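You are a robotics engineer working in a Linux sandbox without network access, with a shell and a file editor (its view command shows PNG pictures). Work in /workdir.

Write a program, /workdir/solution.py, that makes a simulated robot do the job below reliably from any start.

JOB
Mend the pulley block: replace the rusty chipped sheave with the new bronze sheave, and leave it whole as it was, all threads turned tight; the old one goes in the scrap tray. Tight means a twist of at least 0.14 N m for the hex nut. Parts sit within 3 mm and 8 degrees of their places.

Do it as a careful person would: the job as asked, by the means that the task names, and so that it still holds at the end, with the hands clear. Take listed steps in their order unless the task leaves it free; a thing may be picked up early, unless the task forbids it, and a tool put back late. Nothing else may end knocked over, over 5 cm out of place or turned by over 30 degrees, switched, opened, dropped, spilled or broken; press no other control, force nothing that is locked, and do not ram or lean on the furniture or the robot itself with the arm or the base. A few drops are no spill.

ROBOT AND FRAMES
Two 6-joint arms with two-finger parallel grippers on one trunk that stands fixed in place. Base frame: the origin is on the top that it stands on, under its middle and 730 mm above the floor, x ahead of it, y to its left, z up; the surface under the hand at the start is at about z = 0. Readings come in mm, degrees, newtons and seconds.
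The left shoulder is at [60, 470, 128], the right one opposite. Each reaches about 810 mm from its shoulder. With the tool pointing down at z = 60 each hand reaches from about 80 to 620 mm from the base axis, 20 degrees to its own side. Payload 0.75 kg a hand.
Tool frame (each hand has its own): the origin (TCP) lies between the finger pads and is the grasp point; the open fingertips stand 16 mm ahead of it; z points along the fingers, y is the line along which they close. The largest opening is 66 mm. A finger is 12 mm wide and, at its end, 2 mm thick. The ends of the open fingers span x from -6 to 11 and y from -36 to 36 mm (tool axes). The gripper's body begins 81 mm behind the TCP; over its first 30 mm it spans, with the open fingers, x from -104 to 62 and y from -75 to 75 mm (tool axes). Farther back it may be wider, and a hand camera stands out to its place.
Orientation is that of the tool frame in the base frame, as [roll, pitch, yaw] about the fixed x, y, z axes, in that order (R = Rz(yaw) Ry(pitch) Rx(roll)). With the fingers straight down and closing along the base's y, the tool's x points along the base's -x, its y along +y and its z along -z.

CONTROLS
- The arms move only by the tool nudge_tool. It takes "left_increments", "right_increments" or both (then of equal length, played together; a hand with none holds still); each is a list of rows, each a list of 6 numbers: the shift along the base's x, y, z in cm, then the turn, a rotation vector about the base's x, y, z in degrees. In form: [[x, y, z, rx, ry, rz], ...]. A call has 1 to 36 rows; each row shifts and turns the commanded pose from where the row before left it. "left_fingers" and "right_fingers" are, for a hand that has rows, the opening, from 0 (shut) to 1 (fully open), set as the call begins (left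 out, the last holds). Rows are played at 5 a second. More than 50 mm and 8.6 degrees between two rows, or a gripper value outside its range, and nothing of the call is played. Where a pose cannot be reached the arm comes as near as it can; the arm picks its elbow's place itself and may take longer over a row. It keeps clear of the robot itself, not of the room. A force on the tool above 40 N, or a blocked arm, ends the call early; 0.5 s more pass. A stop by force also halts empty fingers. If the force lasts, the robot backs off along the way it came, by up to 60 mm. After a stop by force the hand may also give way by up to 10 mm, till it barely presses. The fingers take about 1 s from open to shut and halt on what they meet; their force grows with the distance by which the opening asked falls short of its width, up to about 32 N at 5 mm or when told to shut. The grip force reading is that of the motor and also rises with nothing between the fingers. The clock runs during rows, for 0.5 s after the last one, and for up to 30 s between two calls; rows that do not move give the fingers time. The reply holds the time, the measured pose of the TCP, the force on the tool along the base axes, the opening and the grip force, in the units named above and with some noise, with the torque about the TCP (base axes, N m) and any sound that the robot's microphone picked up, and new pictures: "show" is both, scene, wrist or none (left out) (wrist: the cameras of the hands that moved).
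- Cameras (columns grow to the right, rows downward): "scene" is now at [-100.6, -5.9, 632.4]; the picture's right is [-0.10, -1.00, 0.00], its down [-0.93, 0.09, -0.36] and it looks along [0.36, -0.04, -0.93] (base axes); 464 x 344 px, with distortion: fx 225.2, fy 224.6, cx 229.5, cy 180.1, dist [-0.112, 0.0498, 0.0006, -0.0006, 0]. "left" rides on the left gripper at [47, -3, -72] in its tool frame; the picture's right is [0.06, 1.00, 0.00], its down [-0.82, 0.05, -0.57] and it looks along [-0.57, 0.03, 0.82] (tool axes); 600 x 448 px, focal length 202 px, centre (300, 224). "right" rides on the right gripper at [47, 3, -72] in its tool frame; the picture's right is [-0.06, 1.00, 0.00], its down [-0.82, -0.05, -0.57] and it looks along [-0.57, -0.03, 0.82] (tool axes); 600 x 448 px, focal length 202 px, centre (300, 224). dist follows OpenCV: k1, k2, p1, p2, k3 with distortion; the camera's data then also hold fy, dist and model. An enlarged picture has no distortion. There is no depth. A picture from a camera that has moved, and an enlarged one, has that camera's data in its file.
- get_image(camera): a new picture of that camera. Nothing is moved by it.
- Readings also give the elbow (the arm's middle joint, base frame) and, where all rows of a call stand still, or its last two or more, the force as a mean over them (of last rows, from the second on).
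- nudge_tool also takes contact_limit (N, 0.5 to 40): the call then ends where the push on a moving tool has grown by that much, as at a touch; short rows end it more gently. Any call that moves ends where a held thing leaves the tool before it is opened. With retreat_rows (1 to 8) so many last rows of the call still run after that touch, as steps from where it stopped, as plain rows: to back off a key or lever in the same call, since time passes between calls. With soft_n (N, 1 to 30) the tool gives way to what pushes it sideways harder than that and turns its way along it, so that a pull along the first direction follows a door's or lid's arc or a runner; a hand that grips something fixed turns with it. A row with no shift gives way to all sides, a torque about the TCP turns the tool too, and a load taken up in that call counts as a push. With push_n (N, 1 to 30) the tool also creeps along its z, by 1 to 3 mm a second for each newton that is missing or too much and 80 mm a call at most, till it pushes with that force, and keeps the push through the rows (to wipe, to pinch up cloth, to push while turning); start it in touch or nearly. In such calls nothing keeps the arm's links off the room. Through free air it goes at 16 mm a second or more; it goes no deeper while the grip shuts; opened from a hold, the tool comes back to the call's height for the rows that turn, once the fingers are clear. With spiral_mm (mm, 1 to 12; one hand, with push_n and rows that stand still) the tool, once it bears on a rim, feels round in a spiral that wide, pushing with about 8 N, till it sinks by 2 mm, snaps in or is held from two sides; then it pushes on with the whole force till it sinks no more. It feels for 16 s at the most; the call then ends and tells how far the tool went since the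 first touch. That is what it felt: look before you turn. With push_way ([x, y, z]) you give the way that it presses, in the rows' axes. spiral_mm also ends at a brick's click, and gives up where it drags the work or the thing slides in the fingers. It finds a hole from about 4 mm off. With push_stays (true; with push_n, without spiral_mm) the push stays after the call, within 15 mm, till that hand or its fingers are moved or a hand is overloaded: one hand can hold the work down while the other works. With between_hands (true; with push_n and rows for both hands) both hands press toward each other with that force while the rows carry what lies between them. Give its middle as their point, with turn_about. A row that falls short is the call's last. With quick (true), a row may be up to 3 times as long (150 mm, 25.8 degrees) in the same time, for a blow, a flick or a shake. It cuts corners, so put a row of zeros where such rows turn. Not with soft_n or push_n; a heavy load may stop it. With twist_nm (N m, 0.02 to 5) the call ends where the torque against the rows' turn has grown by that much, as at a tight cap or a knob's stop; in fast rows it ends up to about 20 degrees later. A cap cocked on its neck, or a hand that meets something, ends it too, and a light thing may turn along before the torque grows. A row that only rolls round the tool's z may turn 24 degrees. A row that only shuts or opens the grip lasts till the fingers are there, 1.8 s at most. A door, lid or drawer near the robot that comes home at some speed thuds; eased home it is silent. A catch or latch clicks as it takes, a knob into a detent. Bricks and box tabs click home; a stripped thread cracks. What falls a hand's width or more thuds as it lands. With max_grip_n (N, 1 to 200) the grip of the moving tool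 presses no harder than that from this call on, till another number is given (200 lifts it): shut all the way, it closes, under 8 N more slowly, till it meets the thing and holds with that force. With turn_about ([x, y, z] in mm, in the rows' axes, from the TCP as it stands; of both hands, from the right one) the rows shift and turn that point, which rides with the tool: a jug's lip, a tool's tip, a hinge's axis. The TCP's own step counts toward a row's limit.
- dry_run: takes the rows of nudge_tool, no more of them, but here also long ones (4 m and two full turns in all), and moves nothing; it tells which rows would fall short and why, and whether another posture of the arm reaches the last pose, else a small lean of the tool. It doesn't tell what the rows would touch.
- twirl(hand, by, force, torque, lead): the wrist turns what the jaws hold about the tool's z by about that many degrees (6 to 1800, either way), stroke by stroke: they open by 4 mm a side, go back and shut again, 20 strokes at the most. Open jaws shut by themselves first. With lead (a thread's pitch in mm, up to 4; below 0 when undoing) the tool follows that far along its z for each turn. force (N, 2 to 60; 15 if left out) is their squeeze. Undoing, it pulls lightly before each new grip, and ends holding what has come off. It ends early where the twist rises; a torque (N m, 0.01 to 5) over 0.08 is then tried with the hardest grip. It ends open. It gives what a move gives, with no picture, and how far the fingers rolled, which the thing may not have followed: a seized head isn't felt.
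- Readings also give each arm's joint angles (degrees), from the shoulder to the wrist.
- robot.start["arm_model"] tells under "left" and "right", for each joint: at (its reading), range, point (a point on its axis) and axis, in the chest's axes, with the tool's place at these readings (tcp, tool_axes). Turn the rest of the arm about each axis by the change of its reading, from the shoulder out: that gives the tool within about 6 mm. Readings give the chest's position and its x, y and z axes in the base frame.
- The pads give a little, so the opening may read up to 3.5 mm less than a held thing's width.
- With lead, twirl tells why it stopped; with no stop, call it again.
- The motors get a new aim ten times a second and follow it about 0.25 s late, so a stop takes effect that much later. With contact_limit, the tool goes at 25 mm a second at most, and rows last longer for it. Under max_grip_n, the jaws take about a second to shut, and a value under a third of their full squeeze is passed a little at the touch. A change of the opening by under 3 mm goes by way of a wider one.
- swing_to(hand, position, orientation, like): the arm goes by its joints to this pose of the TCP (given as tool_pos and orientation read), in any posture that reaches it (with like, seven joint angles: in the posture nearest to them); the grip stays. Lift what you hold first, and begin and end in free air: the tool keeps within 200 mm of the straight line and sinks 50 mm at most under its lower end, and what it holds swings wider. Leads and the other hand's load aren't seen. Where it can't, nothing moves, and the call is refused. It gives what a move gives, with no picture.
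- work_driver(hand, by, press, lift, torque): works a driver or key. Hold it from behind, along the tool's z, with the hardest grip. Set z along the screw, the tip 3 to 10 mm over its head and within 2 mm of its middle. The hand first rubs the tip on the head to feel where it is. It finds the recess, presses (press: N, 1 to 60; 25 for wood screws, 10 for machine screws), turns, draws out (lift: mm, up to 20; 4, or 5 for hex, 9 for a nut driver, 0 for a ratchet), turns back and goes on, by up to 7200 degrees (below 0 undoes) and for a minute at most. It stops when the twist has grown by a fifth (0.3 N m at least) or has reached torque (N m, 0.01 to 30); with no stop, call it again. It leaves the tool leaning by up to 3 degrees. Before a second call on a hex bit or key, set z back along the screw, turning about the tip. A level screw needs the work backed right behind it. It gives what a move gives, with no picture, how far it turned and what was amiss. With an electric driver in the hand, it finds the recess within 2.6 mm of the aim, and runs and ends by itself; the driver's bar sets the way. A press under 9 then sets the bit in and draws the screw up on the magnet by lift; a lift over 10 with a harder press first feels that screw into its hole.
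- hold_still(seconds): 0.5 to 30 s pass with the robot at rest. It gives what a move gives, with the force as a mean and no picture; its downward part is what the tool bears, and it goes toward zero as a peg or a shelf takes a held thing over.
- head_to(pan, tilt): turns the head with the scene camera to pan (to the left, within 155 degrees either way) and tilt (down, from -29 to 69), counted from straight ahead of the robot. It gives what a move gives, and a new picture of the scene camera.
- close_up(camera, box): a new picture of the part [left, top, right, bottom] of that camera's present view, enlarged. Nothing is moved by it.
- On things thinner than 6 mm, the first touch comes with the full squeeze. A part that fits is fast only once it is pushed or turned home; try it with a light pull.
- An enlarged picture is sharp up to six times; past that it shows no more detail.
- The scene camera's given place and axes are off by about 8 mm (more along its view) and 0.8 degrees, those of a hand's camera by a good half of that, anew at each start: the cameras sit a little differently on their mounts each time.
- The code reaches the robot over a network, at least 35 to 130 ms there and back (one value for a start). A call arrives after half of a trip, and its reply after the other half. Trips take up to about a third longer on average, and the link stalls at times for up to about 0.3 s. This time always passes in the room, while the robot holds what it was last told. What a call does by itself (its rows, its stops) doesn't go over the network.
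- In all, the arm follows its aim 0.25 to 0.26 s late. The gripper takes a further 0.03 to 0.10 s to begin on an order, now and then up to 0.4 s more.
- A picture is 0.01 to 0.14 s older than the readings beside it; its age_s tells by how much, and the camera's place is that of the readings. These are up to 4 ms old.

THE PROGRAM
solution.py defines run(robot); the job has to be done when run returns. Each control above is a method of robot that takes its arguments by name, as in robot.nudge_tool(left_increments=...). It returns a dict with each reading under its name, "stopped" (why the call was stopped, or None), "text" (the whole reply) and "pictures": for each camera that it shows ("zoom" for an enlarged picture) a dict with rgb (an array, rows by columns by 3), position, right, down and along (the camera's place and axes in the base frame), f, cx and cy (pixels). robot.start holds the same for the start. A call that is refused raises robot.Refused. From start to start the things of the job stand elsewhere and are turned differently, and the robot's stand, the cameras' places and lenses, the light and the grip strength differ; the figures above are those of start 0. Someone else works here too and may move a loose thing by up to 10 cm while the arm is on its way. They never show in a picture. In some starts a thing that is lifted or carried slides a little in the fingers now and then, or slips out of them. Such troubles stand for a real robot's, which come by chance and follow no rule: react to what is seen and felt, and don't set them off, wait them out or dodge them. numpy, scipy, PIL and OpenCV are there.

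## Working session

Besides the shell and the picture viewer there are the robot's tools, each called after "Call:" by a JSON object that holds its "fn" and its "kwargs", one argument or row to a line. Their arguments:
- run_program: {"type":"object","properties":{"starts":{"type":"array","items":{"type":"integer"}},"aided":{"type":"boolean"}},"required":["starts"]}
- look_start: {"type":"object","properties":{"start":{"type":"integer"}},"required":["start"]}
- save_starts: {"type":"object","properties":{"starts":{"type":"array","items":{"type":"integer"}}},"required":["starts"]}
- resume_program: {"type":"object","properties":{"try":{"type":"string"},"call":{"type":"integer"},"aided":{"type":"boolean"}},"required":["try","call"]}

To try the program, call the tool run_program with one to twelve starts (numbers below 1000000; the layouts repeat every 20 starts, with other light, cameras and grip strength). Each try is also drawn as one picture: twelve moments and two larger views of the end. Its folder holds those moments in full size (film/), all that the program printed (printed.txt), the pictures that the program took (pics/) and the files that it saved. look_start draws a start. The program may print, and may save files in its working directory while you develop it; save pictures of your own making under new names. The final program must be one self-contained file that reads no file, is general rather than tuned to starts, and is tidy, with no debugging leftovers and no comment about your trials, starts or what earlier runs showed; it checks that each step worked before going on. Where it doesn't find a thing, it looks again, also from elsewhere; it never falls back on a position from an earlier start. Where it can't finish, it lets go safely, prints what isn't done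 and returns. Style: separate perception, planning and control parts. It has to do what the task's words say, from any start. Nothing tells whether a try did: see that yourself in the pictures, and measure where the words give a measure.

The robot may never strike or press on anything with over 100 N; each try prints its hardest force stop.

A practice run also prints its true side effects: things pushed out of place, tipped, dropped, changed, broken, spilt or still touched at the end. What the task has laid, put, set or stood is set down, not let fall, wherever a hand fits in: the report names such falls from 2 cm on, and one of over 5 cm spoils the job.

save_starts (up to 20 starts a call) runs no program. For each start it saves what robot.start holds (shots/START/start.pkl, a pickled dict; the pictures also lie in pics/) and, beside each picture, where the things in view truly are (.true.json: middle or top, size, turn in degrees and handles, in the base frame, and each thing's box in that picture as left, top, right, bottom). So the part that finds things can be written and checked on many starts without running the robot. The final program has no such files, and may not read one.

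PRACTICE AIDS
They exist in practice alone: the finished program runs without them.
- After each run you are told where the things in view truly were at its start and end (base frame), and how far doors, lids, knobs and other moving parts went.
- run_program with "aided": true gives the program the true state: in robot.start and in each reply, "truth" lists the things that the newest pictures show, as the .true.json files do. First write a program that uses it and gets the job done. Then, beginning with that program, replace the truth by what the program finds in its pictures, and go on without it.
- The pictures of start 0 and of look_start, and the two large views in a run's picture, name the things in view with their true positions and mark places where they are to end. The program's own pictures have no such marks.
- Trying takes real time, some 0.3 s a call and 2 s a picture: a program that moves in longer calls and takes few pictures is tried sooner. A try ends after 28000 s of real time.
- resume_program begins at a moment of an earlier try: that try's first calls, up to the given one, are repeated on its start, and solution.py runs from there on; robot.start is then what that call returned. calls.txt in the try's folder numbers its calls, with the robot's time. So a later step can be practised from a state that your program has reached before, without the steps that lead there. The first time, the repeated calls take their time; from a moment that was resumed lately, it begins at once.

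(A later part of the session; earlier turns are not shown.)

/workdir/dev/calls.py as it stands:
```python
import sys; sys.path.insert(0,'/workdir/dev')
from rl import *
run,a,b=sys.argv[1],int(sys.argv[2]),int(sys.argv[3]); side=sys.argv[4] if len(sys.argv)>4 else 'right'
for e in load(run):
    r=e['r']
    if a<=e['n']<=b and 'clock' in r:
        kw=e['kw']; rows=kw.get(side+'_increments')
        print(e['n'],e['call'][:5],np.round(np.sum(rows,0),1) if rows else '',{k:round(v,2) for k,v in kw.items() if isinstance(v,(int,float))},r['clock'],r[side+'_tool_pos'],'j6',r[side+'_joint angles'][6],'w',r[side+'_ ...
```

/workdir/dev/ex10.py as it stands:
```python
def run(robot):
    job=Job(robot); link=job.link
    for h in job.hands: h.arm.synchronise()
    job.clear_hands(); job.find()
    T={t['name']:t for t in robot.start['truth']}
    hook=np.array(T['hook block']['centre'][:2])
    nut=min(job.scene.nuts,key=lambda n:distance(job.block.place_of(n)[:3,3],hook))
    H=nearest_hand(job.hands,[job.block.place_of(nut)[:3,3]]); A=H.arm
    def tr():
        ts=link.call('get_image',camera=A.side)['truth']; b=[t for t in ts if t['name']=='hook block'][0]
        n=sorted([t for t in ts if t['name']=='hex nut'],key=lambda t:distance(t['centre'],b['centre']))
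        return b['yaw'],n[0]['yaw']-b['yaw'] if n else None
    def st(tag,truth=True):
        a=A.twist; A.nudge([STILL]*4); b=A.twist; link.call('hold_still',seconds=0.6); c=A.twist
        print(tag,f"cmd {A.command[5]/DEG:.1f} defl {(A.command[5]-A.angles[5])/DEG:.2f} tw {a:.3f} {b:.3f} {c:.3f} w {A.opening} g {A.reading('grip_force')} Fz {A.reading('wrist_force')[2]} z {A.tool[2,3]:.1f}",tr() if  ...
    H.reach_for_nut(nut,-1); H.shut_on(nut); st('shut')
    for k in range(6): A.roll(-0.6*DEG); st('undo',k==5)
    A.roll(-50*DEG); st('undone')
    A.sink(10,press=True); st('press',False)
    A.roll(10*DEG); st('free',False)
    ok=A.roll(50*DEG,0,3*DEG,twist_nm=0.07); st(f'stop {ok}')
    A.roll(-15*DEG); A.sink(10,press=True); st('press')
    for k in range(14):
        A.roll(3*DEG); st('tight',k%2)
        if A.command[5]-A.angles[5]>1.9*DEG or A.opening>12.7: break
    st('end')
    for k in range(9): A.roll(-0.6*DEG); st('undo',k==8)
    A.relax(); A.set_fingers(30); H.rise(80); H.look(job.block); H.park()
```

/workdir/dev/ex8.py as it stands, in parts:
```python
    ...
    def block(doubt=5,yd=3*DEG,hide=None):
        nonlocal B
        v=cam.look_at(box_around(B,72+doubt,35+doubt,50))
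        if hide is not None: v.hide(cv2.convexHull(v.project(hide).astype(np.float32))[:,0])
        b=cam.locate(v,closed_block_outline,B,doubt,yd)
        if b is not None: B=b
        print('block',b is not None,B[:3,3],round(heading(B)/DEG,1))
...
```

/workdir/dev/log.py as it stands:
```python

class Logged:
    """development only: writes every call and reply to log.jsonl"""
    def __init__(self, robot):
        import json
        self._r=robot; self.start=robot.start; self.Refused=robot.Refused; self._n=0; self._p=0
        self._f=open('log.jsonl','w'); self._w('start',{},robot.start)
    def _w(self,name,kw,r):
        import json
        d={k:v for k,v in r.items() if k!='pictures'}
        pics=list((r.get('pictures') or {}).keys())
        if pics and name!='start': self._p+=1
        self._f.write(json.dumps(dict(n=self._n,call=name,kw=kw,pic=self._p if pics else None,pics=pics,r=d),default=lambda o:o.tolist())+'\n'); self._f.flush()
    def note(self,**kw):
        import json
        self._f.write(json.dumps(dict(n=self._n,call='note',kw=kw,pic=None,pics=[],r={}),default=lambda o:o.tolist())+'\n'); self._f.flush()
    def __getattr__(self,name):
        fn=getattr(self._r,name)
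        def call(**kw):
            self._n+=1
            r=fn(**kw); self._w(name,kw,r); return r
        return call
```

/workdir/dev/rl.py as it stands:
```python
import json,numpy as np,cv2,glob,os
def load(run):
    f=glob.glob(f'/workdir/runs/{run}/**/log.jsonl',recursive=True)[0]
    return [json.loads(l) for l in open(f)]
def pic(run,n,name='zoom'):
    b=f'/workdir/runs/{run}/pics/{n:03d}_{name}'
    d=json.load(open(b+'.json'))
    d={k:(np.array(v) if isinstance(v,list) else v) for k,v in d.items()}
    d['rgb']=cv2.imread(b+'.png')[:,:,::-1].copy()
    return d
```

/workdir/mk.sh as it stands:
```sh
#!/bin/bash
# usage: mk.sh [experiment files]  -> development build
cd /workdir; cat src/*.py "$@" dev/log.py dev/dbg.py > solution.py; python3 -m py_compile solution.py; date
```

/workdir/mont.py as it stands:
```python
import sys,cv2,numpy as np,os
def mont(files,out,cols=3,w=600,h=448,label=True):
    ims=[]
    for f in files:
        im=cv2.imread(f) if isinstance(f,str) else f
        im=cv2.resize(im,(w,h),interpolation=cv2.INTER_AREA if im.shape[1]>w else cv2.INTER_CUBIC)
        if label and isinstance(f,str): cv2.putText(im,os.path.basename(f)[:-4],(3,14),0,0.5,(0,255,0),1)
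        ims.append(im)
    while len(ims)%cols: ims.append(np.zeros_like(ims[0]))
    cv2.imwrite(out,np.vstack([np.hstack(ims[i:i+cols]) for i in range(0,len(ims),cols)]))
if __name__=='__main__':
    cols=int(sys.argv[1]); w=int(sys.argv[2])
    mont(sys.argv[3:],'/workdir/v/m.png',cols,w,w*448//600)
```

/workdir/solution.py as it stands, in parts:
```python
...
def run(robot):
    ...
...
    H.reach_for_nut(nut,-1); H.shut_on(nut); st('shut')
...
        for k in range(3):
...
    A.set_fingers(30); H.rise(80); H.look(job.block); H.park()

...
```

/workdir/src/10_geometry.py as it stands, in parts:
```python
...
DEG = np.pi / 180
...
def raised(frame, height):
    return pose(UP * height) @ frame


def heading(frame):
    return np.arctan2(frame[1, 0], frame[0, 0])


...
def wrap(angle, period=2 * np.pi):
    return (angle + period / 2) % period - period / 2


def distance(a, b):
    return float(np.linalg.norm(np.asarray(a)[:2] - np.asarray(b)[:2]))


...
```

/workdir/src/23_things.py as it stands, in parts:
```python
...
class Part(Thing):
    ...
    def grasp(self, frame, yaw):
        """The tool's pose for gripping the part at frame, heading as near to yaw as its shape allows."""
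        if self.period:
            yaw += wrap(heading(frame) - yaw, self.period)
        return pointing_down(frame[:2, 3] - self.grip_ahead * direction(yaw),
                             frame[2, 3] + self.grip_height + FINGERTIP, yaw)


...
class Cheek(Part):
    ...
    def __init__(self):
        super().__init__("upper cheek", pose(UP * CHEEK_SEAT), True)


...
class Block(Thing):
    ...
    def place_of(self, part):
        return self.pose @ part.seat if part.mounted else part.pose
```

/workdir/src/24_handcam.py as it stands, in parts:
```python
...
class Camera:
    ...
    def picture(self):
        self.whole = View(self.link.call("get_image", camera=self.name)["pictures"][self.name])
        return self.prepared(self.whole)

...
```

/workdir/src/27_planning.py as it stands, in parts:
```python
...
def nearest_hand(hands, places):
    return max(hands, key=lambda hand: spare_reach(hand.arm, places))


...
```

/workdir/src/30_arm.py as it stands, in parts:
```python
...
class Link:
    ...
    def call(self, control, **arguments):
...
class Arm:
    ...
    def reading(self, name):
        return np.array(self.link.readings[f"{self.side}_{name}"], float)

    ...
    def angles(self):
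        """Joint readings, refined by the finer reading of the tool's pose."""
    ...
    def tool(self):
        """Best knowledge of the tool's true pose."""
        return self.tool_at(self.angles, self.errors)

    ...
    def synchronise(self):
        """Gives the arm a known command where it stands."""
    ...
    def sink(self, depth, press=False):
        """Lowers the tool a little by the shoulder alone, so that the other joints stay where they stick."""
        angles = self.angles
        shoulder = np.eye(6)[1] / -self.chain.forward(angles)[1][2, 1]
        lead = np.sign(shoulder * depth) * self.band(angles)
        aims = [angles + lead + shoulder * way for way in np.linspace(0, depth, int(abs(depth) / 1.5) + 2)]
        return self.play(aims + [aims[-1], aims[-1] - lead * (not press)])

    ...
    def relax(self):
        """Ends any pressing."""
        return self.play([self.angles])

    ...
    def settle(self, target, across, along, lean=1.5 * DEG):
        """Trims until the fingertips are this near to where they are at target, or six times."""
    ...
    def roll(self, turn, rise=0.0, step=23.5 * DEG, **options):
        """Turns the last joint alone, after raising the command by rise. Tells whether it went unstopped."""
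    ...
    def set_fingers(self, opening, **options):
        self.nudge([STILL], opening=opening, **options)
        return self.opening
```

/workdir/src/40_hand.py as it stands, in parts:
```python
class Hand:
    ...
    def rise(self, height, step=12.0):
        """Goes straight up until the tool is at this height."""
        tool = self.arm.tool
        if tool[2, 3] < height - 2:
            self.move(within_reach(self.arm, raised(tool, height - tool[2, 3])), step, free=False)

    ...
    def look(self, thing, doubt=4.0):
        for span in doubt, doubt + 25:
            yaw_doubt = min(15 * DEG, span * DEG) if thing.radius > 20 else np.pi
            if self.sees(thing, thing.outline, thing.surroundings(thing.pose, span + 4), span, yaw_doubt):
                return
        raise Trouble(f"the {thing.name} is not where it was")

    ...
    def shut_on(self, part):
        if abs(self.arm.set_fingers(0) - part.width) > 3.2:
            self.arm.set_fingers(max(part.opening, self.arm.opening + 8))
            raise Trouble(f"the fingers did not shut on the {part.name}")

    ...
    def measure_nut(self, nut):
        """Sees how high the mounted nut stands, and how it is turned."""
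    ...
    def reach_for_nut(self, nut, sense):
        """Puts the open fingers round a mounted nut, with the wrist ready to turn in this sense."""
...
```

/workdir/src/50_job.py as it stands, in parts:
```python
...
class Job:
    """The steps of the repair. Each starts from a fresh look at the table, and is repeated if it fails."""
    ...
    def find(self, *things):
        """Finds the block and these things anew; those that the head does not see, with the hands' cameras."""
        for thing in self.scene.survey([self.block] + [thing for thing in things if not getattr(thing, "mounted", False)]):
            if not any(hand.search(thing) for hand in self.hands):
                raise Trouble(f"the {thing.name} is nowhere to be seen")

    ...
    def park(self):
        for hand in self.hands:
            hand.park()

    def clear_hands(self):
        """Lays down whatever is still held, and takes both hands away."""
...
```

```bash
cd /workdir && cat > dev/ex11.py <<'EOF'
def run(robot):
    job=Job(robot); link=job.link
    for h in job.hands: h.arm.synchronise()
    job.clear_hands(); job.find()
    T={t['name']:t for t in robot.start['truth']}
    hook=np.array(T['hook block']['centre'][:2])
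    nut=max(job.scene.nuts,key=lambda n:distance(job.block.place_of(n)[:3,3],hook))
    H=nearest_hand(job.hands,[job.block.place_of(nut)[:3,3]]); A=H.arm
    def tr():
        ts=link.call('get_image',camera=A.side)['truth']; b=[t for t in ts if t['name'] in('hook block','upper cheek')][0]
        n=sorted([t for t in ts if t['name']=='hex nut'],key=lambda t:-distance(t['centre'],hook))
        return b['yaw'],(n[0]['yaw']-b['yaw']+180)%360-180 if n else None
    def st(tag):
        print('@',tag,f"j6 {A.angles[5]/DEG:.1f} tw {A.twist:.3f} w {A.opening} g {A.reading('grip_force')} Fz {A.reading('wrist_force')[2]} z {A.tool[2,3]:.1f}",tr())
    def fresh(press=9):
        A.relax(); A.set_fingers(30); H.look(job.block); H.measure_nut(nut); nut.lift=0
        print('@    seen',round(wrap(heading(nut.seat),60*DEG)/DEG,1))
        t=raised(nut.grasp(job.block.place_of(nut),heading(A.tool)),0.5)
        A.roll(wrap(heading(A.tool)-heading(t))); A.settle(t,0.8,0.7,2*DEG); H.shut_on(nut)
        A.sink(press*(distance(A.tool[:3,3],A.chain.shoulder)/430)**2,press=True)
    H.reach_for_nut(nut,-1); H.shut_on(nut); st('shut')
    A.roll(-30*DEG); A.set_fingers(24); A.roll(-180*DEG); fresh(); st('undone')
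    for tw in (0.04,0.07,0.10,0.13,0.16,0.19,0.22):
        a=A.angles[5]; ok=A.roll(35*DEG if tw<0.05 else 14*DEG,0,1*DEG,twist_nm=tw); st(f'slow {tw} stopped {not ok} after {(A.angles[5]-a)/DEG:.1f}'); fresh()
    for step in (3,6,12):
        A.roll(-40*DEG); fresh(); ok=A.roll(90*DEG,0,4.5*DEG,twist_nm=0.075); st(f'seat stopped {not ok}')
        for k in range(3):
            fresh(); a=A.angles[5]; ok=A.roll(24*DEG,0,step*DEG,twist_nm=0.17); st(f'step {step} stopped {not ok} after {(A.angles[5]-a)/DEG:.1f}')
        fresh(); A.set_fingers(24); A.relax(); A.roll(-60*DEG*(A.angles[5]>0)); fresh()
    A.roll(-40*DEG); fresh(0.1)
    r=link.call('twirl',hand=A.side,by=90,force=40,torque=0.2,lead=1.25); A.synchronise(); st('twirl')
    A.set_fingers(30); H.rise(80); H.look(job.block); H.park()
EOF
./mk.sh dev/ex11.py
```

```text
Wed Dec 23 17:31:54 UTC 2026
```

Call:
{"fn": "run_program", "kwargs": {
  "starts": [10,3,5],
  "aided": true
}}

```text
start 10: the program ran to its end; ended at 369 s after 330 calls; force stops 0; side effects: none; picture: runs/015_start10/film.png
truly, at the start (base frame, mm): hook block middle [207.0, 92.0, 26.0], turned -92.0 degrees; new bronze sheave middle [316.0, 58.0, 10.0], turned -137.0 degrees; upper cheek middle [207.0, 138.0, 35.0], turned -92.0 degrees; hex nut middle [208.0, 184.0, 44.0], turned -92.0 degrees; hex nut middle [205.0, 92.0, 44.0], turned -92.0 degrees; scrap top [156.0, -143.0, 4.0], turned -78.0 degrees; spanner middle [356.0, 254.0, 4.0], turned -23.0 degrees; scrap tray middle [156.0, -143.0, 13.0], turned -78.0 degrees; hank of rope middle [670.0, 530.0, 44.0], turned -78.0 degrees; pulley block leaflet middle [616.0, 107.0, 133.0], turned -94.0 degrees
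truly, at the end (base frame, mm): hook block middle [206.0, 91.0, 26.0], turned -98.0 degrees; new bronze sheave middle [316.0, 58.0, 10.0], turned -137.0 degrees; upper cheek middle [210.0, 138.0, 35.0], turned -98.0 degrees; hex nut middle [217.0, 183.0, 44.0], turned -106.0 degrees; rusty chipped sheave middle [210.0, 138.0, 17.0], turned -98.0 degrees; scrap top [156.0, -143.0, 4.0], turned -78.0 degrees; spanner middle [356.0, 254.0, 4.0], turned -23.0 degrees; scrap tray middle [156.0, -143.0, 13.0], turned -78.0 degrees; hank of rope middle [670.0, 530.0, 44.0], turned -78.0 degrees; pulley block leaflet middle [616.0, 107.0, 133.0], turned -94.0 degrees

start 3: the program ran to its end; ended at 416 s after 340 calls; force stops 0; side effects: none; picture: runs/015_start3/film.png
truly, at the start (base frame, mm): hook block middle [218.0, -81.0, 26.0], turned -92.0 degrees; new bronze sheave middle [270.0, 229.0, 10.0], turned -125.0 degrees; upper cheek middle [218.0, -35.0, 35.0], turned -92.0 degrees; hex nut middle [220.0, 11.0, 44.0], turned -92.0 degrees; hex nut middle [216.0, -81.0, 44.0], turned -92.0 degrees; rusty chipped sheave middle [218.0, -35.0, 17.0], turned -92.0 degrees; scrap top [355.0, -228.0, 4.0], turned -82.0 degrees; spanner middle [340.0, 72.0, 4.0], turned 5.0 degrees; scrap tray middle [355.0, -228.0, 13.0], turned -82.0 degrees; pulley block leaflet middle [576.0, -107.0, 133.0], turned -81.0 degrees
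truly, at the end (base frame, mm): hook block middle [217.0, -85.0, 26.0], turned -97.0 degrees; new bronze sheave middle [270.0, 229.0, 10.0], turned -125.0 degrees; upper cheek middle [221.0, -39.0, 35.0], turned -97.0 degrees; hex nut middle [226.0, 7.0, 44.0], turned -110.0 degrees; hex nut middle [215.0, -85.0, 44.0], turned -97.0 degrees; rusty chipped sheave middle [221.0, -39.0, 17.0], turned -97.0 degrees; scrap top [355.0, -228.0, 4.0], turned -82.0 degrees; scrap tray middle [355.0, -228.0, 13.0], turned -82.0 degrees; spanner middle [340.0, 72.0, 4.0], turned 5.0 degrees; hank of rope middle [670.0, 380.0, 44.0], turned -78.0 degrees; pulley block leaflet middle [576.0, -107.0, 133.0], turned -81.0 degrees

start 5: the program ran to its end; ended at 332 s after 311 calls; force stops 0; side effects: none; picture: runs/015_start5/film.png
truly, at the start (base frame, mm): hook block middle [173.0, 77.0, 26.0], turned -87.0 degrees; new bronze sheave middle [320.0, 94.0, 10.0], turned 106.0 degrees; upper cheek middle [169.0, 123.0, 35.0], turned -87.0 degrees; rusty chipped sheave middle [169.0, 123.0, 17.0], turned -87.0 degrees; scrap top [339.0, -123.0, 4.0], turned -124.0 degrees; scrap tray middle [339.0, -123.0, 13.0], turned -124.0 degrees; spanner middle [315.0, 274.0, 4.0], turned -4.0 degrees; pulley block leaflet middle [671.0, 131.0, 133.0], turned -98.0 degrees
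truly, at the end (base frame, mm): hook block middle [173.0, 74.0, 26.0], turned -91.0 degrees; new bronze sheave middle [320.0, 94.0, 10.0], turned 106.0 degrees; upper cheek middle [172.0, 120.0, 35.0], turned -91.0 degrees; hex nut middle [173.0, 166.0, 44.0], turned -104.0 degrees; hex nut middle [171.0, 74.0, 44.0], turned -91.0 degrees; rusty chipped sheave middle [172.0, 120.0, 17.0], turned -91.0 degrees; scrap top [339.0, -123.0, 4.0], turned -124.0 degrees; spanner middle [315.0, 274.0, 4.0], turned -4.0 degrees; scrap tray middle [339.0, -123.0, 13.0], turned -124.0 degrees
```

```bash
cd /workdir && for s in 10 3 5; do echo == $s; grep -E "^@|twirl|Error|crack|heard|sound" runs/015_start$s/out.txt | cut -c1-220 | paste -sd' ' | sed 's/ @    seen/ seen/g; s/ @ /\n/g'; done
```

```text
== 10
@ shut j6 120.7 tw 0.009 w 12.1 g 22.2 Fz -0.5 z 58.8 (-92.0, 0.0) seen -0.5
undone j6 -88.3 tw -0.010 w 12.1 g 22.5 Fz 11.3 z 59.7 (-92.0, 30.0)
slow 0.04 stopped True after 24.6 j6 -63.7 tw 0.008 w 12.2 g 21.9 Fz 0.0 z 59.4 (-92.0, 6.0) seen -24.5
slow 0.07 stopped True after 6.1 j6 -58.6 tw 0.017 w 12.2 g 21.9 Fz -0.2 z 59.6 (-91.0, 1.0) seen -28.4
slow 0.1 stopped True after 4.4 j6 -56.2 tw 0.009 w 12.2 g 22.2 Fz 0.7 z 59.7 (-91.0, -1.0) seen 29.8
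slow 0.13 stopped True after 6.8 j6 -52.3 tw 0.070 w 12.2 g 21.7 Fz -0.2 z 59.7 (-91.0, -5.0) seen 25.8
slow 0.16 stopped True after 8.0 j6 -46.9 tw 0.056 w 12.3 g 21.6 Fz 1.0 z 59.5 (-91.0, -8.0) seen 22.5
slow 0.19 stopped False after 13.3 j6 -38.1 tw 0.218 w 13.1 g 21.9 Fz 9.5 z 58.6 (-92.0, -9.0) seen 20.7
slow 0.22 stopped False after 12.9 j6 -37.1 tw 0.210 w 13.0 g 22.1 Fz 12.2 z 58.7 (-92.0, -11.0) seen 19.6 seen -2.1
seat stopped True j6 -53.0 tw -0.031 w 12.2 g 22.1 Fz 0.4 z 58.8 (-92.0, -4.0) seen 26.3
step 3 stopped True after 10.2 j6 -44.3 tw 0.039 w 12.3 g 21.9 Fz -0.5 z 59.1 (-93.0, -9.0) seen 21.2
step 3 stopped True after 5.8 j6 -43.3 tw 0.029 w 12.3 g 22.6 Fz 0.3 z 58.8 (-93.0, -10.0) seen 20.2
step 3 stopped True after 7.3 j6 -40.5 tw 0.071 w 12.6 g 22.7 Fz 0.1 z 57.9 (-93.0, -10.0) seen 19.8 seen 19.8 seen -2.4
seat stopped True j6 -55.4 tw 0.031 w 12.2 g 22.5 Fz -0.6 z 59.2 (-93.0, 0.0) seen 29.8
step 6 stopped True after 13.9 j6 -42.9 tw 0.077 w 12.5 g 21.7 Fz 0.1 z 58.3 (-93.0, -8.0) seen 21.7
step 6 stopped True after 11.8 j6 -37.0 tw 0.026 w 12.9 g 22.0 Fz -0.6 z 58.8 (-94.0, -8.0) seen 21.2
step 6 stopped True after 10.8 j6 -37.4 tw 0.070 w 12.9 g 21.6 Fz 0.5 z 59.1 (-94.0, -9.0) seen 20.8 seen 20.8 seen -0.9
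seat stopped True j6 -53.2 tw -0.020 w 12.2 g 21.7 Fz 0.8 z 58.7 (-94.0, -2.0) seen 27.5
step 12 stopped False after 22.7 j6 -31.6 tw 0.230 w 13.4 g 22.0 Fz 10.3 z 58.7 (-95.0, -8.0) seen 21.3
step 12 stopped False after 22.7 j6 -24.3 tw 0.210 w 13.7 g 22.7 Fz 10.6 z 58.6 (-95.0, -10.0) seen 20.2
step 12 stopped False after 22.9 j6 -22.6 tw 0.240 w 13.8 g 21.7 Fz 9.3 z 58.3 (-96.0, -10.0) seen 20.1 seen 20.2 seen -2.2    [324] twirl t=362.9: fingers rolled: 90.0 | strokes: 2
twirl j6 -36.8 tw -0.030 w 20.1 g 0.0 Fz 1.2 z 60.6 (-98.0, -8.0)
== 3
@ shut j6 110.9 tw -0.010 w 11.9 g 33.3 Fz -0.7 z 58.7 (-93.0, 0.0) seen -0.2
undone j6 -98.7 tw -0.010 w 11.9 g 33.2 Fz 11.5 z 59.4 (-93.0, 30.0)
slow 0.04 stopped True after 20.9 j6 -77.8 tw 0.040 w 11.9 g 33.2 Fz -0.4 z 58.6 (-93.0, 10.0) seen -20.8
slow 0.07 stopped True after 4.1 j6 -73.9 tw -0.030 w 11.9 g 33.2 Fz 0.1 z 60.1 (-93.0, 6.0) seen -24.6
slow 0.1 stopped True after 4.1 j6 -70.2 tw -0.020 w 11.9 g 33.3 Fz 0.3 z 59.7 (-93.0, 3.0) seen -27.3
slow 0.13 stopped True after 4.1 j6 -67.4 tw 0.009 w 11.9 g 33.1 Fz -0.7 z 59.3 (-93.0, 1.0) seen -29.8
slow 0.16 stopped True after 5.5 j6 -63.1 tw 0.080 w 12.2 g 33.2 Fz -0.2 z 58.8 (-93.0, -3.0) seen 27.1
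slow 0.19 stopped True after 7.8 j6 -57.8 tw 0.043 w 12.2 g 33.2 Fz 2.3 z 58.4 (-93.0, -7.0) seen 22.6
slow 0.22 stopped True after 6.5 j6 -54.4 tw 0.040 w 12.2 g 32.7 Fz 1.3 z 58.6 (-93.0, -10.0) seen 20.3 seen -0.6
seat stopped True j6 -69.2 tw -0.021 w 11.9 g 33.2 Fz 0.2 z 58.5 (-94.0, 2.0) seen -28.2
step 3 stopped True after 9.9 j6 -59.8 tw 0.008 w 11.9 g 32.8 Fz 0.0 z 59.3 (-94.0, -6.0) seen 23.8
step 3 stopped True after 3.4 j6 -57.9 tw 0.011 w 11.9 g 32.3 Fz 0.3 z 58.9 (-94.0, -8.0) seen 21.3
step 3 stopped True after 2.6 j6 -56.4 tw 0.010 w 12.2 g 33.0 Fz 0.4 z 60.5 (-93.0, -10.0) seen 19.8 seen 19.7 seen -2.2
seat stopped True j6 -70.1 tw 0.010 w 11.9 g 32.8 Fz -0.6 z 59.1 (-93.0, 2.0) seen -27.2
step 6 stopped True after 14.3 j6 -56.2 tw 0.040 w 11.9 g 33.0 Fz 0.5 z 58.8 (-94.0, -9.0) seen 20.0
step 6 stopped True after 4.0 j6 -53.5 tw 0.002 w 11.9 g 33.0 Fz -1.7 z 59.0 (-94.0, -13.0) seen 16.3
step 6 stopped True after 3.3 j6 -50.6 tw 0.058 w 11.9 g 32.3 Fz -0.1 z 59.8 (-94.0, -16.0) seen 13.8 seen 13.9 seen -8.0
seat stopped True j6 -68.8 tw 0.110 w 11.9 g 32.9 Fz 0.5 z 59.1 (-94.0, 2.0) seen -28.2
step 12 stopped True after 14.0 j6 -55.6 tw 0.071 w 11.9 g 33.1 Fz 0.0 z 58.2 (-94.0, -12.0) seen 17.5
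step 12 stopped True after 3.9 j6 -51.8 tw 0.034 w 11.9 g 33.0 Fz -0.6 z 59.1 (-94.0, -17.0) seen 13.2
step 12 stopped True after 4.7 j6 -45.0 tw 0.036 w 11.9 g 32.7 Fz 0.1 z 59.1 (-96.0, -16.0) seen 13.1 seen 13.2 seen -8.8    [334] twirl t=408.6: fingers rolled: 18.0 | strokes: 2 | stopped: the twist at the wrist rose to the torque asked for
twirl j6 -49.2 tw -0.030 w 20.2 g 0.1 Fz -1.2 z 59.4 (-97.0, -13.0)
== 5
@ shut j6 106.7 tw 0.030 w 12.1 g 30.7 Fz 1.1 z 59.2 (-87.0, 0.0) seen -0.7
undone j6 -102.6 tw 0.030 w 12.1 g 31.1 Fz 13.4 z 59.2 (-87.0, 29.0)
slow 0.04 stopped True after 22.5 j6 -80.1 tw 0.049 w 12.1 g 30.7 Fz 1.5 z 58.5 (-87.0, 7.0) seen -22.5
slow 0.07 stopped True after 2.8 j6 -78.5 tw -0.029 w 12.1 g 31.3 Fz 0.2 z 60.0 (-87.0, 5.0) seen -24.9
slow 0.1 stopped True after 7.6 j6 -71.4 tw 0.001 w 12.1 g 31.1 Fz -0.4 z 59.2 (-87.0, -1.0) seen 29.5
slow 0.13 stopped True after 2.4 j6 -71.0 tw 0.002 w 12.1 g 30.9 Fz 0.1 z 59.6 (-87.0, -1.0) seen 29.0
slow 0.16 stopped True after 7.4 j6 -65.3 tw 0.061 w 12.1 g 31.1 Fz 0.0 z 59.0 (-88.0, -5.0) seen 24.7
slow 0.19 stopped True after 4.9 j6 -63.6 tw 0.011 w 12.1 g 30.5 Fz 0.0 z 58.7 (-88.0, -7.0) seen 22.4
slow 0.22 stopped True after 4.7 j6 -61.4 tw 0.102 w 12.1 g 31.0 Fz 0.5 z 59.5 (-88.0, -8.0) seen 21.2 seen -0.0
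seat stopped True j6 -70.8 tw 0.059 w 12.1 g 31.5 Fz -0.1 z 58.9 (-88.0, -2.0) seen 27.4
step 3 stopped True after 4.9 j6 -65.1 tw 0.029 w 12.1 g 31.4 Fz 0.3 z 59.7 (-88.0, -6.0) seen 24.0
step 3 stopped True after 5.7 j6 -60.9 tw 0.038 w 12.1 g 30.4 Fz 0.5 z 59.4 (-88.0, -9.0) seen 21.3
step 3 stopped True after 4.4 j6 -58.3 tw 0.043 w 12.1 g 30.9 Fz 0.7 z 60.1 (-88.0, -10.0) seen 20.1 seen 20.1 seen -1.6
seat stopped True j6 -70.7 tw -0.011 w 12.1 g 31.0 Fz 0.6 z 59.3 (-88.0, 0.0) seen 30.0
step 6 stopped True after 10.2 j6 -61.5 tw 0.108 w 12.1 g 31.1 Fz 0.7 z 58.5 (-88.0, -8.0) seen 21.8
step 6 stopped True after 7.0 j6 -57.1 tw 0.109 w 12.1 g 31.1 Fz 0.1 z 59.2 (-88.0, -13.0) seen 17.2
step 6 stopped True after 4.7 j6 -54.4 tw 0.087 w 12.1 g 31.2 Fz -0.5 z 58.3 (-88.0, -14.0) seen 16.4 seen 16.4 seen -5.8
seat stopped True j6 -70.2 tw 0.040 w 12.1 g 31.2 Fz -0.2 z 59.8 (-89.0, -1.0) seen 28.6
step 12 stopped True after 12.1 j6 -58.2 tw 0.057 w 12.1 g 30.8 Fz 0.6 z 58.9 (-89.0, -12.0) seen 17.6
step 12 stopped True after 6.6 j6 -52.4 tw 0.068 w 12.1 g 31.1 Fz -0.4 z 58.2 (-89.0, -14.0) seen 16.3
step 12 stopped True after 4.8 j6 -51.9 tw 0.010 w 12.1 g 31.2 Fz 0.8 z 58.9 (-90.0, -15.0) seen 14.9 seen 15.0 seen -6.7    [305] twirl t=325.3: fingers rolled: 48.0 | strokes: 2 | stopped: the twist at the wrist rose to the torque asked for
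twirl j6 -50.0 tw 0.030 w 20.0 g 0.0 Fz -1.0 z 60.0 (-91.0, -13.0)
```

```bash
cd /workdir && cat > dev/why.sh <<'EOF'
#!/bin/bash
# why.sh run_start [before] [after]
echo "=== $1"; grep -B${2:-14} -A${3:-5} -E "^While|^Trace" /workdir/runs/$1/out.txt | sed -E 's/ +/ /g; s/\[ /[/g; s/ \]/]/g; s/(\.[0-9]{2})[0-9]+/\1/g; s/_outline//' | cut -c1-170
EOF
chmod +x dev/why.sh; dev/why.sh 014_start0 14 8; dev/why.sh 014_start8 12 5; dev/why.sh 014_start4 5 1; dev/why.sh 014_start12 5 1; dev/why.sh 014_start5 8 4; dev/why.sh 014_start6 12 4; dev/why.sh 014_start10 8 3 | head -14
```

```text
=== 014_start0
 [229] look pulley block at [113.9 84.3] -74.8 moved [-0.2 -0.1] -0.1 tool z 62.9 tilt 0.8
 [230] l trim err [0.5 -0.2 -0.] [-0.2 -0.1 0.] dq [0. -0. 0. 0. -0.1 -0.] sag [0.1 -0. 0.1 0. 0.1 0.1]
 [231] fit open_block n=103 share=1.00
 [231] look pulley block at [113.9 84.3] -74.8 moved [-0.1 0.1] 0.0 tool z 63.0 tilt 0.9
 [232] l trim err [-0.1 0.2 -2.4] [0.2 0.1 0.1] dq [0. 0.4 -0. 0.2 0.1 0.] sag [0.1 -0.2 0.1 0. 0.1 0.]
 [233] fit open_block n=107 share=1.00
 [233] look pulley block at [113.8 84.5] -74.8 moved [-0. 0.1] 0.0 tool z 60.5 tilt 0.7
entered 5.08
 [235] l move to [114.8 80.9 23.4] err [-0.2 -1.2 4.4] [-0.2 -0.1 0.2] F [-0.4 -1. 4.7] w 52.5 
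slid 2.37
 [236] l move to [114.8 80.9 23.4] err [-0.1 -1.1 4.6] [-0.3 0.1 0.2] F [-0.4 -3.5 5.8] w 52.5 
slid 2.60
 [237] l move to [114.8 80.9 23.4] err [-0. -1.1 4.6] [-0.3 0.1 0.1] F [-0.3 -2.9 8.5] w 52.5 
slid 2.57
While trying to put on the bronze sheave: the bronze sheave sticks above its seat.
 [238] l move to [114.8 79.8 77.2] err [-1.3 2.9 -4.8] [0.8 0.3 0.2] F [-0.8 2.5 -5.9] w 52.5 
 [239] l move to [315.3 302.3 58.4] err [-2.1 1.1 -3.6] [0.6 0.8 -0.1] F [-2.4 1.6 -6.3] w 52.5 
 [240] fit sheave n=104 share=0.98
 [240] grip bronze sheave [4.2 0. 21.] lean [0.1 -0.1] changed [0.6 -0.1 2.6] [0.5 0.1 0.]
 [241] l move to [315.8 302. 25.9] err [1. 0.1 1.9] [-0.3 -0. 0.1] F [1. -0.9 -2.8] w 52.5 
 [245] l move to [314.5 302.7 80.] err [-1.1 1. -0.2] [0.1 -0. 0.2] F [-0.6 -0.9 -2.4] w 64.5 
 [246] l move to [300. 390. 220.] err [-1.1 0.3 -1.3] [-0.1 -0.2 -0.1] F [-0.5 -0.4 -2.2] w 64.5 
STEP put on the bronze sheave 382.1
=== 014_start8
 [23] look pulley block at [416.2 -67.5] 82.4 moved [-0. -0.5] 0.7 tool z 61.8 tilt 0.6
 [24] fit nut n=58 share=0.83
lift 0.98 0.84
 [24] nut turn 14.2
recentre [-0.72 -0.96 -2.42] [-0.11 0.55 -0.77]
 [26] r trim err [-1. -0.5 -1.5] [-0.3 -0.1 -0.1] dq [0. -0.1 0.9 0.2 -0.4 0.1] sag [0. 0.1 -0. -0. -0.1 -0.1]
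 [27] r trim err [0.4 1.2 2.8] [0.1 -0.5 -0.1] dq [-0. 0. -0.9 -0. 0.3 -0.] sag [0. 0.1 0.3 -0.1 -0.2 -0.2]
 [28] r trim err [-1.1 -1.8 -4.4] [-0.5 -0.1 0.1] dq [-0. -0.1 1.6 -0.1 -0.7 -0.2] sag [0. 0.1 -0.1 -0.1 0. -0.1]
 [29] r trim err [-0.5 -0.9 -0.8] [-0.3 -0.2 0.1] dq [-0. -0. -0.6 0. 0.4 0.] sag [0. 0.1 -0.2 -0.1 0. -0.1]
 [30] r trim err [0.8 1.1 4.7] [0.2 -0.6 0.1] dq [0. 0. -1.1 0. 0.4 -0.] sag [0. 0.1 0.2 -0. -0.2 -0.1]
 [31] r trim err [1. 1. 4.6] [0.1 -0.7 -0.2] dq [0. 0.1 -0.1 -0.1 0.1 0.3] sag [0. 0.1 0.6 0. -0.5 -0.2]
stroke True 1.89 64.4 -165.2 -0.05 12.0
While trying to take off the first nut: the fingers did not shut on the first nut.
 [40] r move to [423.4 -20.7 80.] err [0.1 0.4 -4.3] [-0.2 0.2 0.1] F [-3.2 -3.4 -1.5] w 44.0 
 [41] r move to [423.5 -20.4 80.] err [-0.1 -0. -6.1] [-0.3 0.2 0.] F [1.7 2.2 -1.7] w 44.0 
 [42] r move to [300. -390. 220.] err [-1.4 1.6 -0.5] [0.2 -0.2 0.2] F [1.6 1.7 -0.8] w 44.0 
STEP take off the first nut 69.5
 [44] fit closed_block n=314 share=0.89
--
 [256] fit open_block n=105 share=0.95
 [256] look pulley block at [418.1 -64.6] 79.9 moved [-0. 0.] -0.0 tool z 63.1 tilt 1.1
 [257] r trim err [-0. -0.1 1.7] [-0.5 0.4 -0.1] dq [0. -0. -0.3 0.1 0.6 0.2] sag [-0.2 -0.6 0.9 -0. -0.3 0.]
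 [258] fit open_block n=102 share=0.95
 [258] look pulley block at [417.8 -64.9] 80.0 moved [-0.3 -0.3] 0.1 tool z 64.6 tilt 1.2
entered 6.35
 [260] r move to [418.3 -62.4 24.] err [-0. 1.1 4.2] [0.1 -0.2 -0.1] F [2.5 2.9 4.2] w 53.6 
slid 2.18
 [261] r move to [418.3 -62.4 24.] err [0.1 1.3 4.3] [0.4 -0.4 -0.1] F [-6.2 -7. -0.6] w 53.6 
slid 2.23
 [262] r move to [418.3 -62.4 24.] err [-0. 1.2 4.2] [0.5 -0.4 -0.1] F [8.5 12.5 7.2] w 53.6 
slid 2.14
While trying to put on the bronze sheave: the bronze sheave sticks above its seat.
 [263] r move to [418.3 -61.2 77.9] err [-0.2 -1.6 -6.4] [-0.6 0.5 -0.] F [0.8 1.3 -3.8] w 53.6 
 [264] r move to [417.5 -301.9 59.] err [-3.3 -0.4 -4.5] [-0.1 0.1 -0.2] F [-0.6 -0.1 -5.4] w 53.6 
 [265] fit sheave n=99 share=0.93
 [265] grip bronze sheave [2.6 0.2 21.5] lean [0.3 -0.3] changed [0.3 0.1 2.5] [-0.2 0.8 -0.]
 [266] r move to [417.6 -301.9 26.5] err [-2.3 -0.9 -2.2] [-0.1 0.3 0.1] F [-2.7 -1.4 -4.3] w 53.6 
=== 014_start4
 [180] r move to [210.5 -274.4 59.5] err [-1.4 0.2 -2.7] [0.2 0.2 0.1] F [-1.2 -0.7 -4.1] w 55.2 
 [181] fit sheave n=101 share=0.96
 [181] grip rusty sheave [2.5 0.1 19.5] lean [-0.1 -0.1] changed [0. -0. -0.] [-0. -0. 0.]
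 [182] fit tray n=71 share=0.49
 [183] fit tray n=73 share=0.41
While trying to put the rusty sheave in the scrap tray: the scrap tray is not where it was.
 [184] r move to [362.1 -318.6 59.5] err [-2.4 -0.5 2.6] [-0.2 0. -0.1] F [-3.4 -0.1 -2.7] w 55.2 
=== 014_start12
 [172] r move to [218.6 -207.8 58.3] err [0.8 -0. -0.3] [-0.1 0. 0.2] F [1.8 2.5 -3.7] w 55.0 
 [173] fit sheave n=99 share=0.96
 [173] grip rusty sheave [2.2 0.1 18.3] lean [-0.2 -0.] changed [0. -0.1 0.] [0.2 0.1 -0.]
 [174] fit tray n=62 share=0.52
 [175] fit tray n=65 share=0.55
While trying to put the rusty sheave in the scrap tray: the scrap tray is not where it was.
 [176] r move to [326.5 -86.5 58.4] err [-0.7 0.3 0.3] [-0. -0.1 0.2] F [-1.9 -2.9 -4.4] w 55.0 
=== 014_start5
 [134] l move to [180. 118.8 70.1] err [0.8 -0.2 0.4] [0.1 -0.1 0.] F [0.9 -1.2 -0.3] w 40.0 
 [135] fit closed_block n=301 share=0.96
 [135] look pulley block at [180.1 121.7] -87.0 moved [0.3 -0.] 0.0 tool z 70.5 tilt 0.1
 [136] l move to [180.3 118.7 51.1] err [-0.5 1.2 0.2] [0.2 0.1 0.1] F [0.8 -0.8 0.1] w 40.0 
 [137] fit closed_block n=278 share=0.91
 [137] look pulley block at [180.4 121.5] -86.9 moved [0.3 -0.2] 0.0 tool z 51.5 tilt 0.1
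 [139] nudge_tool t=227.4: stopped in row 12 (left hand): the held thing left the tool
 [140] l move to [180.2 119.7 86.9] err [0.4 -1.4 4.3] [-0.5 -0.2 -0.2] F [-0.9 1.8 -3.2] w 0.0 STOP
While trying to take off the upper cheek: the left arm was stopped on its way.
 [143] l move to [300. 390. 220.] err [-2.2 -0.5 -0.3] [0.1 -0.1 -0.2] F [-2.9 0.5 -3.3] w 29.9 
STEP take off the upper cheek 233.2
 [145] fit closed_block n=325 share=0.92
 [145] fit closed_block n=31 share=0.09
=== 014_start6
stroke True 5.31 63.9 -165.4 -0.02 12.0
stroke True 6.35 64.7 -165.3 0.01 12.0
stroke True 7.2 66.1 -165.4 -0.03 12.0
 [116] fit closed_block n=217 share=0.78
 [116] look pulley block at [299.8 28.3] 29.7 moved [-0.3 0.3] -0.1 tool z 65.9 tilt 0.2
 [117] fit nut n=69 share=0.99
lift 7.2 6.64
 [117] nut turn 12.7
recentre [-0.15 -0.68 -1.78] [-0.02 0.23 -0.82]
 [119] l trim err [-0.2 -0.2 0.3] [-0.4 -0.1 0.1] dq [-0. 0. 0.3 0.2 -0.7 -0.1] sag [0. -0.1 0.2 -0.1 -0.1 -0.]
stroke True 6.9 64.7 60.4 0.00 12.0
 [122] l move to [260.1 5. 79.7] err [-1.8 5. -12.7] [1.5 0.6 0.2] F [-2.1 6.2 -12.9] w 12.0 
While trying to take off the second nut: the second nut does not come off.
 [125] l move to [257.8 10.7 80.] err [-0.5 1.7 -1.1] [-0. -0. 0.] F [-3.2 4.6 -3.1] w 30.0 
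 [126] l move to [300. 390. 220.] err [0.8 0.9 -1.] [-0.1 -0.1 -0.] F [2.3 -1.4 0.1] w 30.0 
STEP take off the second nut 207.0
 [128] fit closed_block n=307 share=0.90
=== 014_start10
lift 7.2 7.58
 [55] nut turn 9.4
recentre [-0.82 0.17 -1.66] [0.15 -0.22 -0.99]
 [57] l trim err [-0.1 0.9 0.5] [0.3 0.6 0.] dq [-0. 0.2 -0. 0.3 0.3 0.1] sag [0. 0. -0. -0. -0. -0.1]
 [58] l trim err [1.2 -0.3 0.8] [0.2 -0.4 0.] dq [0.4 -0. 0. -1.1 -0.5 -0.8] sag [0.1 0. -0. -0. 0. -0.2]
 [59] l trim err [-0.2 0.4 0.5] [0.5 -0.1 0.2] dq [0.1 0.1 -0.1 0.2 0.4 -0.1] sag [0.1 0.1 0. 0.1 -0.1 0.]
stroke True 7.2 65.3 75.5 -0.04 12.2
 [62] l move to [203.9 88. 80.3] err [-1.8 3.4 -11.2] [1.5 0.5 0.1] F [1.7 -3.1 -12.] w 12.2 
While trying to take off the first nut: the first nut does not come off.
 [65] l move to [201.2 92. 80.] err [0.2 -0.1 -0.5] [-0.2 -0.1 0.1] F [1.8 -3.1 0.4] w 30.2 
 [66] l move to [300. 390. 220.] err [0.4 -3.6 -0.7] [-0.1 -0.3 -0.2] F [1.2 -0.1 -0.4] w 30.2 
STEP take off the first nut 107.9
--
```

```bash
cd /workdir && python3 mont.py 3 520 runs/014_start4/fit_18[23]_*.jpg runs/014_start12/fit_17[45]_*.jpg runs/014_start5/fit_145*.jpg; python3 dev/calls.py 014_start5 137 141 left; cat > dev/stat.py <<'EOF'
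import sys,glob,re,collections,numpy as np
S=collections.defaultdict(list)
for pat in sys.argv[1:]:
  for f in sorted(glob.glob(f'/workdir/runs/{pat}/out.txt')):
    import json
    cam={}
    for l in open(f.replace('out.txt','log.jsonl')):
        e=json.loads(l)
        if e['call']=='close_up': cam[e['n']]='scene' if e['kw']['camera']=='scene' else 'hand'
    L=open(f).read().split('\n'); best={}
    for i,l in enumerate(L):
        m=re.match(r'\s+\[(\d+)\] fit (\S+) n=(\d+) share=(\S+)',l)
        if m:
            k=(int(m[1]),m[2]); kind=cam.get(int(m[1]),'?')+(' grip' if '] grip' in L[i+1] or 'shifted' in L[i+1] else '')
            if k not in best or float(m[4])>best[k][1]: best[k]=(kind,float(m[4]))
    for (n,sh),(kind,v) in best.items(): S[sh,kind].append(v)
for k,v in sorted(S.items()): print(k,len(v),np.histogram(v,[0,.4,.5,.55,.6,.65,.7,.75,.8,.9,1.01])[0])
print('bins <.4 .4 .5 .55 .6 .65 .7 .75 .8 .9')
EOF
python3 dev/stat.py '014*'; grep -h entered runs/014*/out.txt | awk '{printf "%.1f ",$2}'; echo; for f in runs/014*/out.txt; do grep -E "grip " $f | awk -v f=$f '{s=$0; sub(/.*changed \[ */,"",s); gsub(/[\[\]]/," ",s); split(s,a," "); if (a[1]^2+a[3]^2>1.5||a[5]^2>16) print substr(f,10,8),$0}'; done | sed -E 's/ +/ /g'
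```

```text
138 nudge [0. 0. 0. 0. 0. 0.] {'left_fingers': 0.0} 224.3 [169.4, 122.4, 49.3] j6 -14.0 w 23.8 31.3 F [-1.2, 3.3, -0.6] M [-0.21, -0.05, -0.02]
139 nudge [ 0.  -0.   3.9 -0.4 -0.2  0.1] {} 227.4 [170.0, 120.4, 88.7] j6 -14.1 w 0.0 23.9 F [0.7, -0.5, 0.7] M [0.07, 0.07, -0.05]
140 swing  {} 228.2 [169.9, 120.7, 88.7] j6 -14.1 w 0.0 24.4 F [-0.9, 1.8, -3.2] M [-0.23, -0.03, 0.02]
141 nudge [-0.1  0.2 -0.3  0.6  0.2 -0.1] {} 229.0 [170.2, 120.2, 88.8] j6 -14.1 w 0.0 24.3 F [-0.1, -0.5, -1.8] M [-0.16, -0.04, 0.02]
('<lambda>', '?') 12 [ 0  0  0  0  0  0  0  0  0 12]
('<lambda>', 'hand') 24 [ 0  0  0  0  0  0  0  0  5 19]
('block_with_sheave_outline', 'hand') 49 [ 0  0  0  0  0  0  0  0  5 44]
('block_with_sheave_outline', 'scene') 24 [ 0  0  0  0  0  0  0  1  9 14]
('cheek_outline', 'hand') 36 [ 0  0  0  0  0  0  0  0  8 28]
('cheek_outline', 'hand grip') 49 [ 0  0  0  0  0  0  0  1 32 16]
('cheek_outline', 'scene') 12 [0 0 0 0 0 0 0 1 4 7]
('closed_block_outline', 'hand') 467 [  0   0   0   0   1   7  15  36 156 252]
('closed_block_outline', 'scene') 68 [ 0  0  0  0  0  0  2  2 33 31]
('loose_nut_outline', 'hand') 107 [25  5  0  0  0  2  5  5 21 44]
('loose_nut_outline', 'hand grip') 102 [ 0  1  0  0  0  0  1  3 26 71]
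('loose_nut_outline', 'scene') 72 [19 17  9  2  0  0  1  2  3 19]
('nearest_stud_outline', 'hand') 35 [ 0  1  0  3  0  0  0  3  4 24]
('nut_outline', 'hand') 272 [  0   0   0   0   0   0   1   8  41 222]
('open_block_outline', 'hand') 60 [ 0  0  0  0  0  0  0  0  0 60]
('open_block_outline', 'scene') 33 [ 0  0  0  1  1  1  0  2 11 17]
('sheave_outline', 'hand') 63 [ 0  0  0  0  0  0  0  0 10 53]
('sheave_outline', 'hand grip') 84 [ 0  0  0  0  0  0  0  0 12 72]
('sheave_outline', 'scene') 33 [ 0  0  0  0  0  0  0  6 12 15]
('tray_outline', 'hand') 33 [ 1  2  3  3  3  2  2  2  3 12]
('tray_outline', 'scene') 26 [0 0 0 0 0 1 6 3 9 7]
bins <.4 .4 .5 .55 .6 .65 .7 .75 .8 .9
5.1 4.9 5.9 2.9 -0.0 -0.2 -0.3 2.7 5.7 -0.2 2.0 2.8 3.3 5.8 6.9 3.3 5.2 6.0 3.5 1.7 5.4 4.2 1.8 2.1 2.0 3.2 2.8 3.6 5.1 4.1 2.5 1.9 5.3 8.3 2.5 2.9 5.7 5.3 3.7 2.1 7.0 9.0 2.6 2.2 6.8 5.0 3.8 1.5 6.4 7.5 6.6 2.0 2.3 
start0/o [240] grip bronze sheave [ 4.2 0. 21. ] lean [ 0.1 -0.1] changed [ 0.6 -0.1 2.6] [0.5 0.1 0. ]
start1/o [204] grip bronze sheave [ 5. -0. 19.2] lean [0.5 0.6] changed [ 2.1 -0. 0.5] [ 0.6 -0.6 0. ]
start2/o [76] grip first nut [-0.2 0. 17.4] lean [ 0.1 -0.3] changed [-0.7 0. -2.6] [0.2 0.7 0.7]
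start2/o [225] grip bronze sheave [ 0.9 0.1 18.9] lean [ 0.2 -0.1] changed [-1.8 0.1 0.4] [ 0.1 -0.3 0. ]
start5/o [62] grip first nut [ 0.2 -0. 16. ] lean [-0.4 0. ] changed [-0.9 -0. -1. ] [0.3 0.1 0.1]
start5/o [176] grip rusty sheave [ 4.5 -0.1 21.1] lean [0. 0.2] changed [ 1. -0.1 1.9] [ 0.1 -0.2 -0. ]
start6/o [182] grip rusty sheave [ 2.3 -0.1 17.9] lean [-0.2 0.2] changed [-0.1 -0.1 -1.3] [ 0.2 0.2 -0. ]
start7/o [65] grip first nut [-0.3 0. 17.9] lean [-0.8 -0.4] changed [-0.5 0. -1.4] [0.3 0.9 0.5]
start8/o [87] grip first nut [-1.3 -0.1 18.3] lean [0.9 0.7] changed [ 0.5 -0.1 -1.9] [ 1.5 -0.3 0.8]
start8/o [265] grip bronze sheave [ 2.6 0.2 21.5] lean [ 0.3 -0.3] changed [0.3 0.1 2.5] [-0.2 0.8 -0. ]
```

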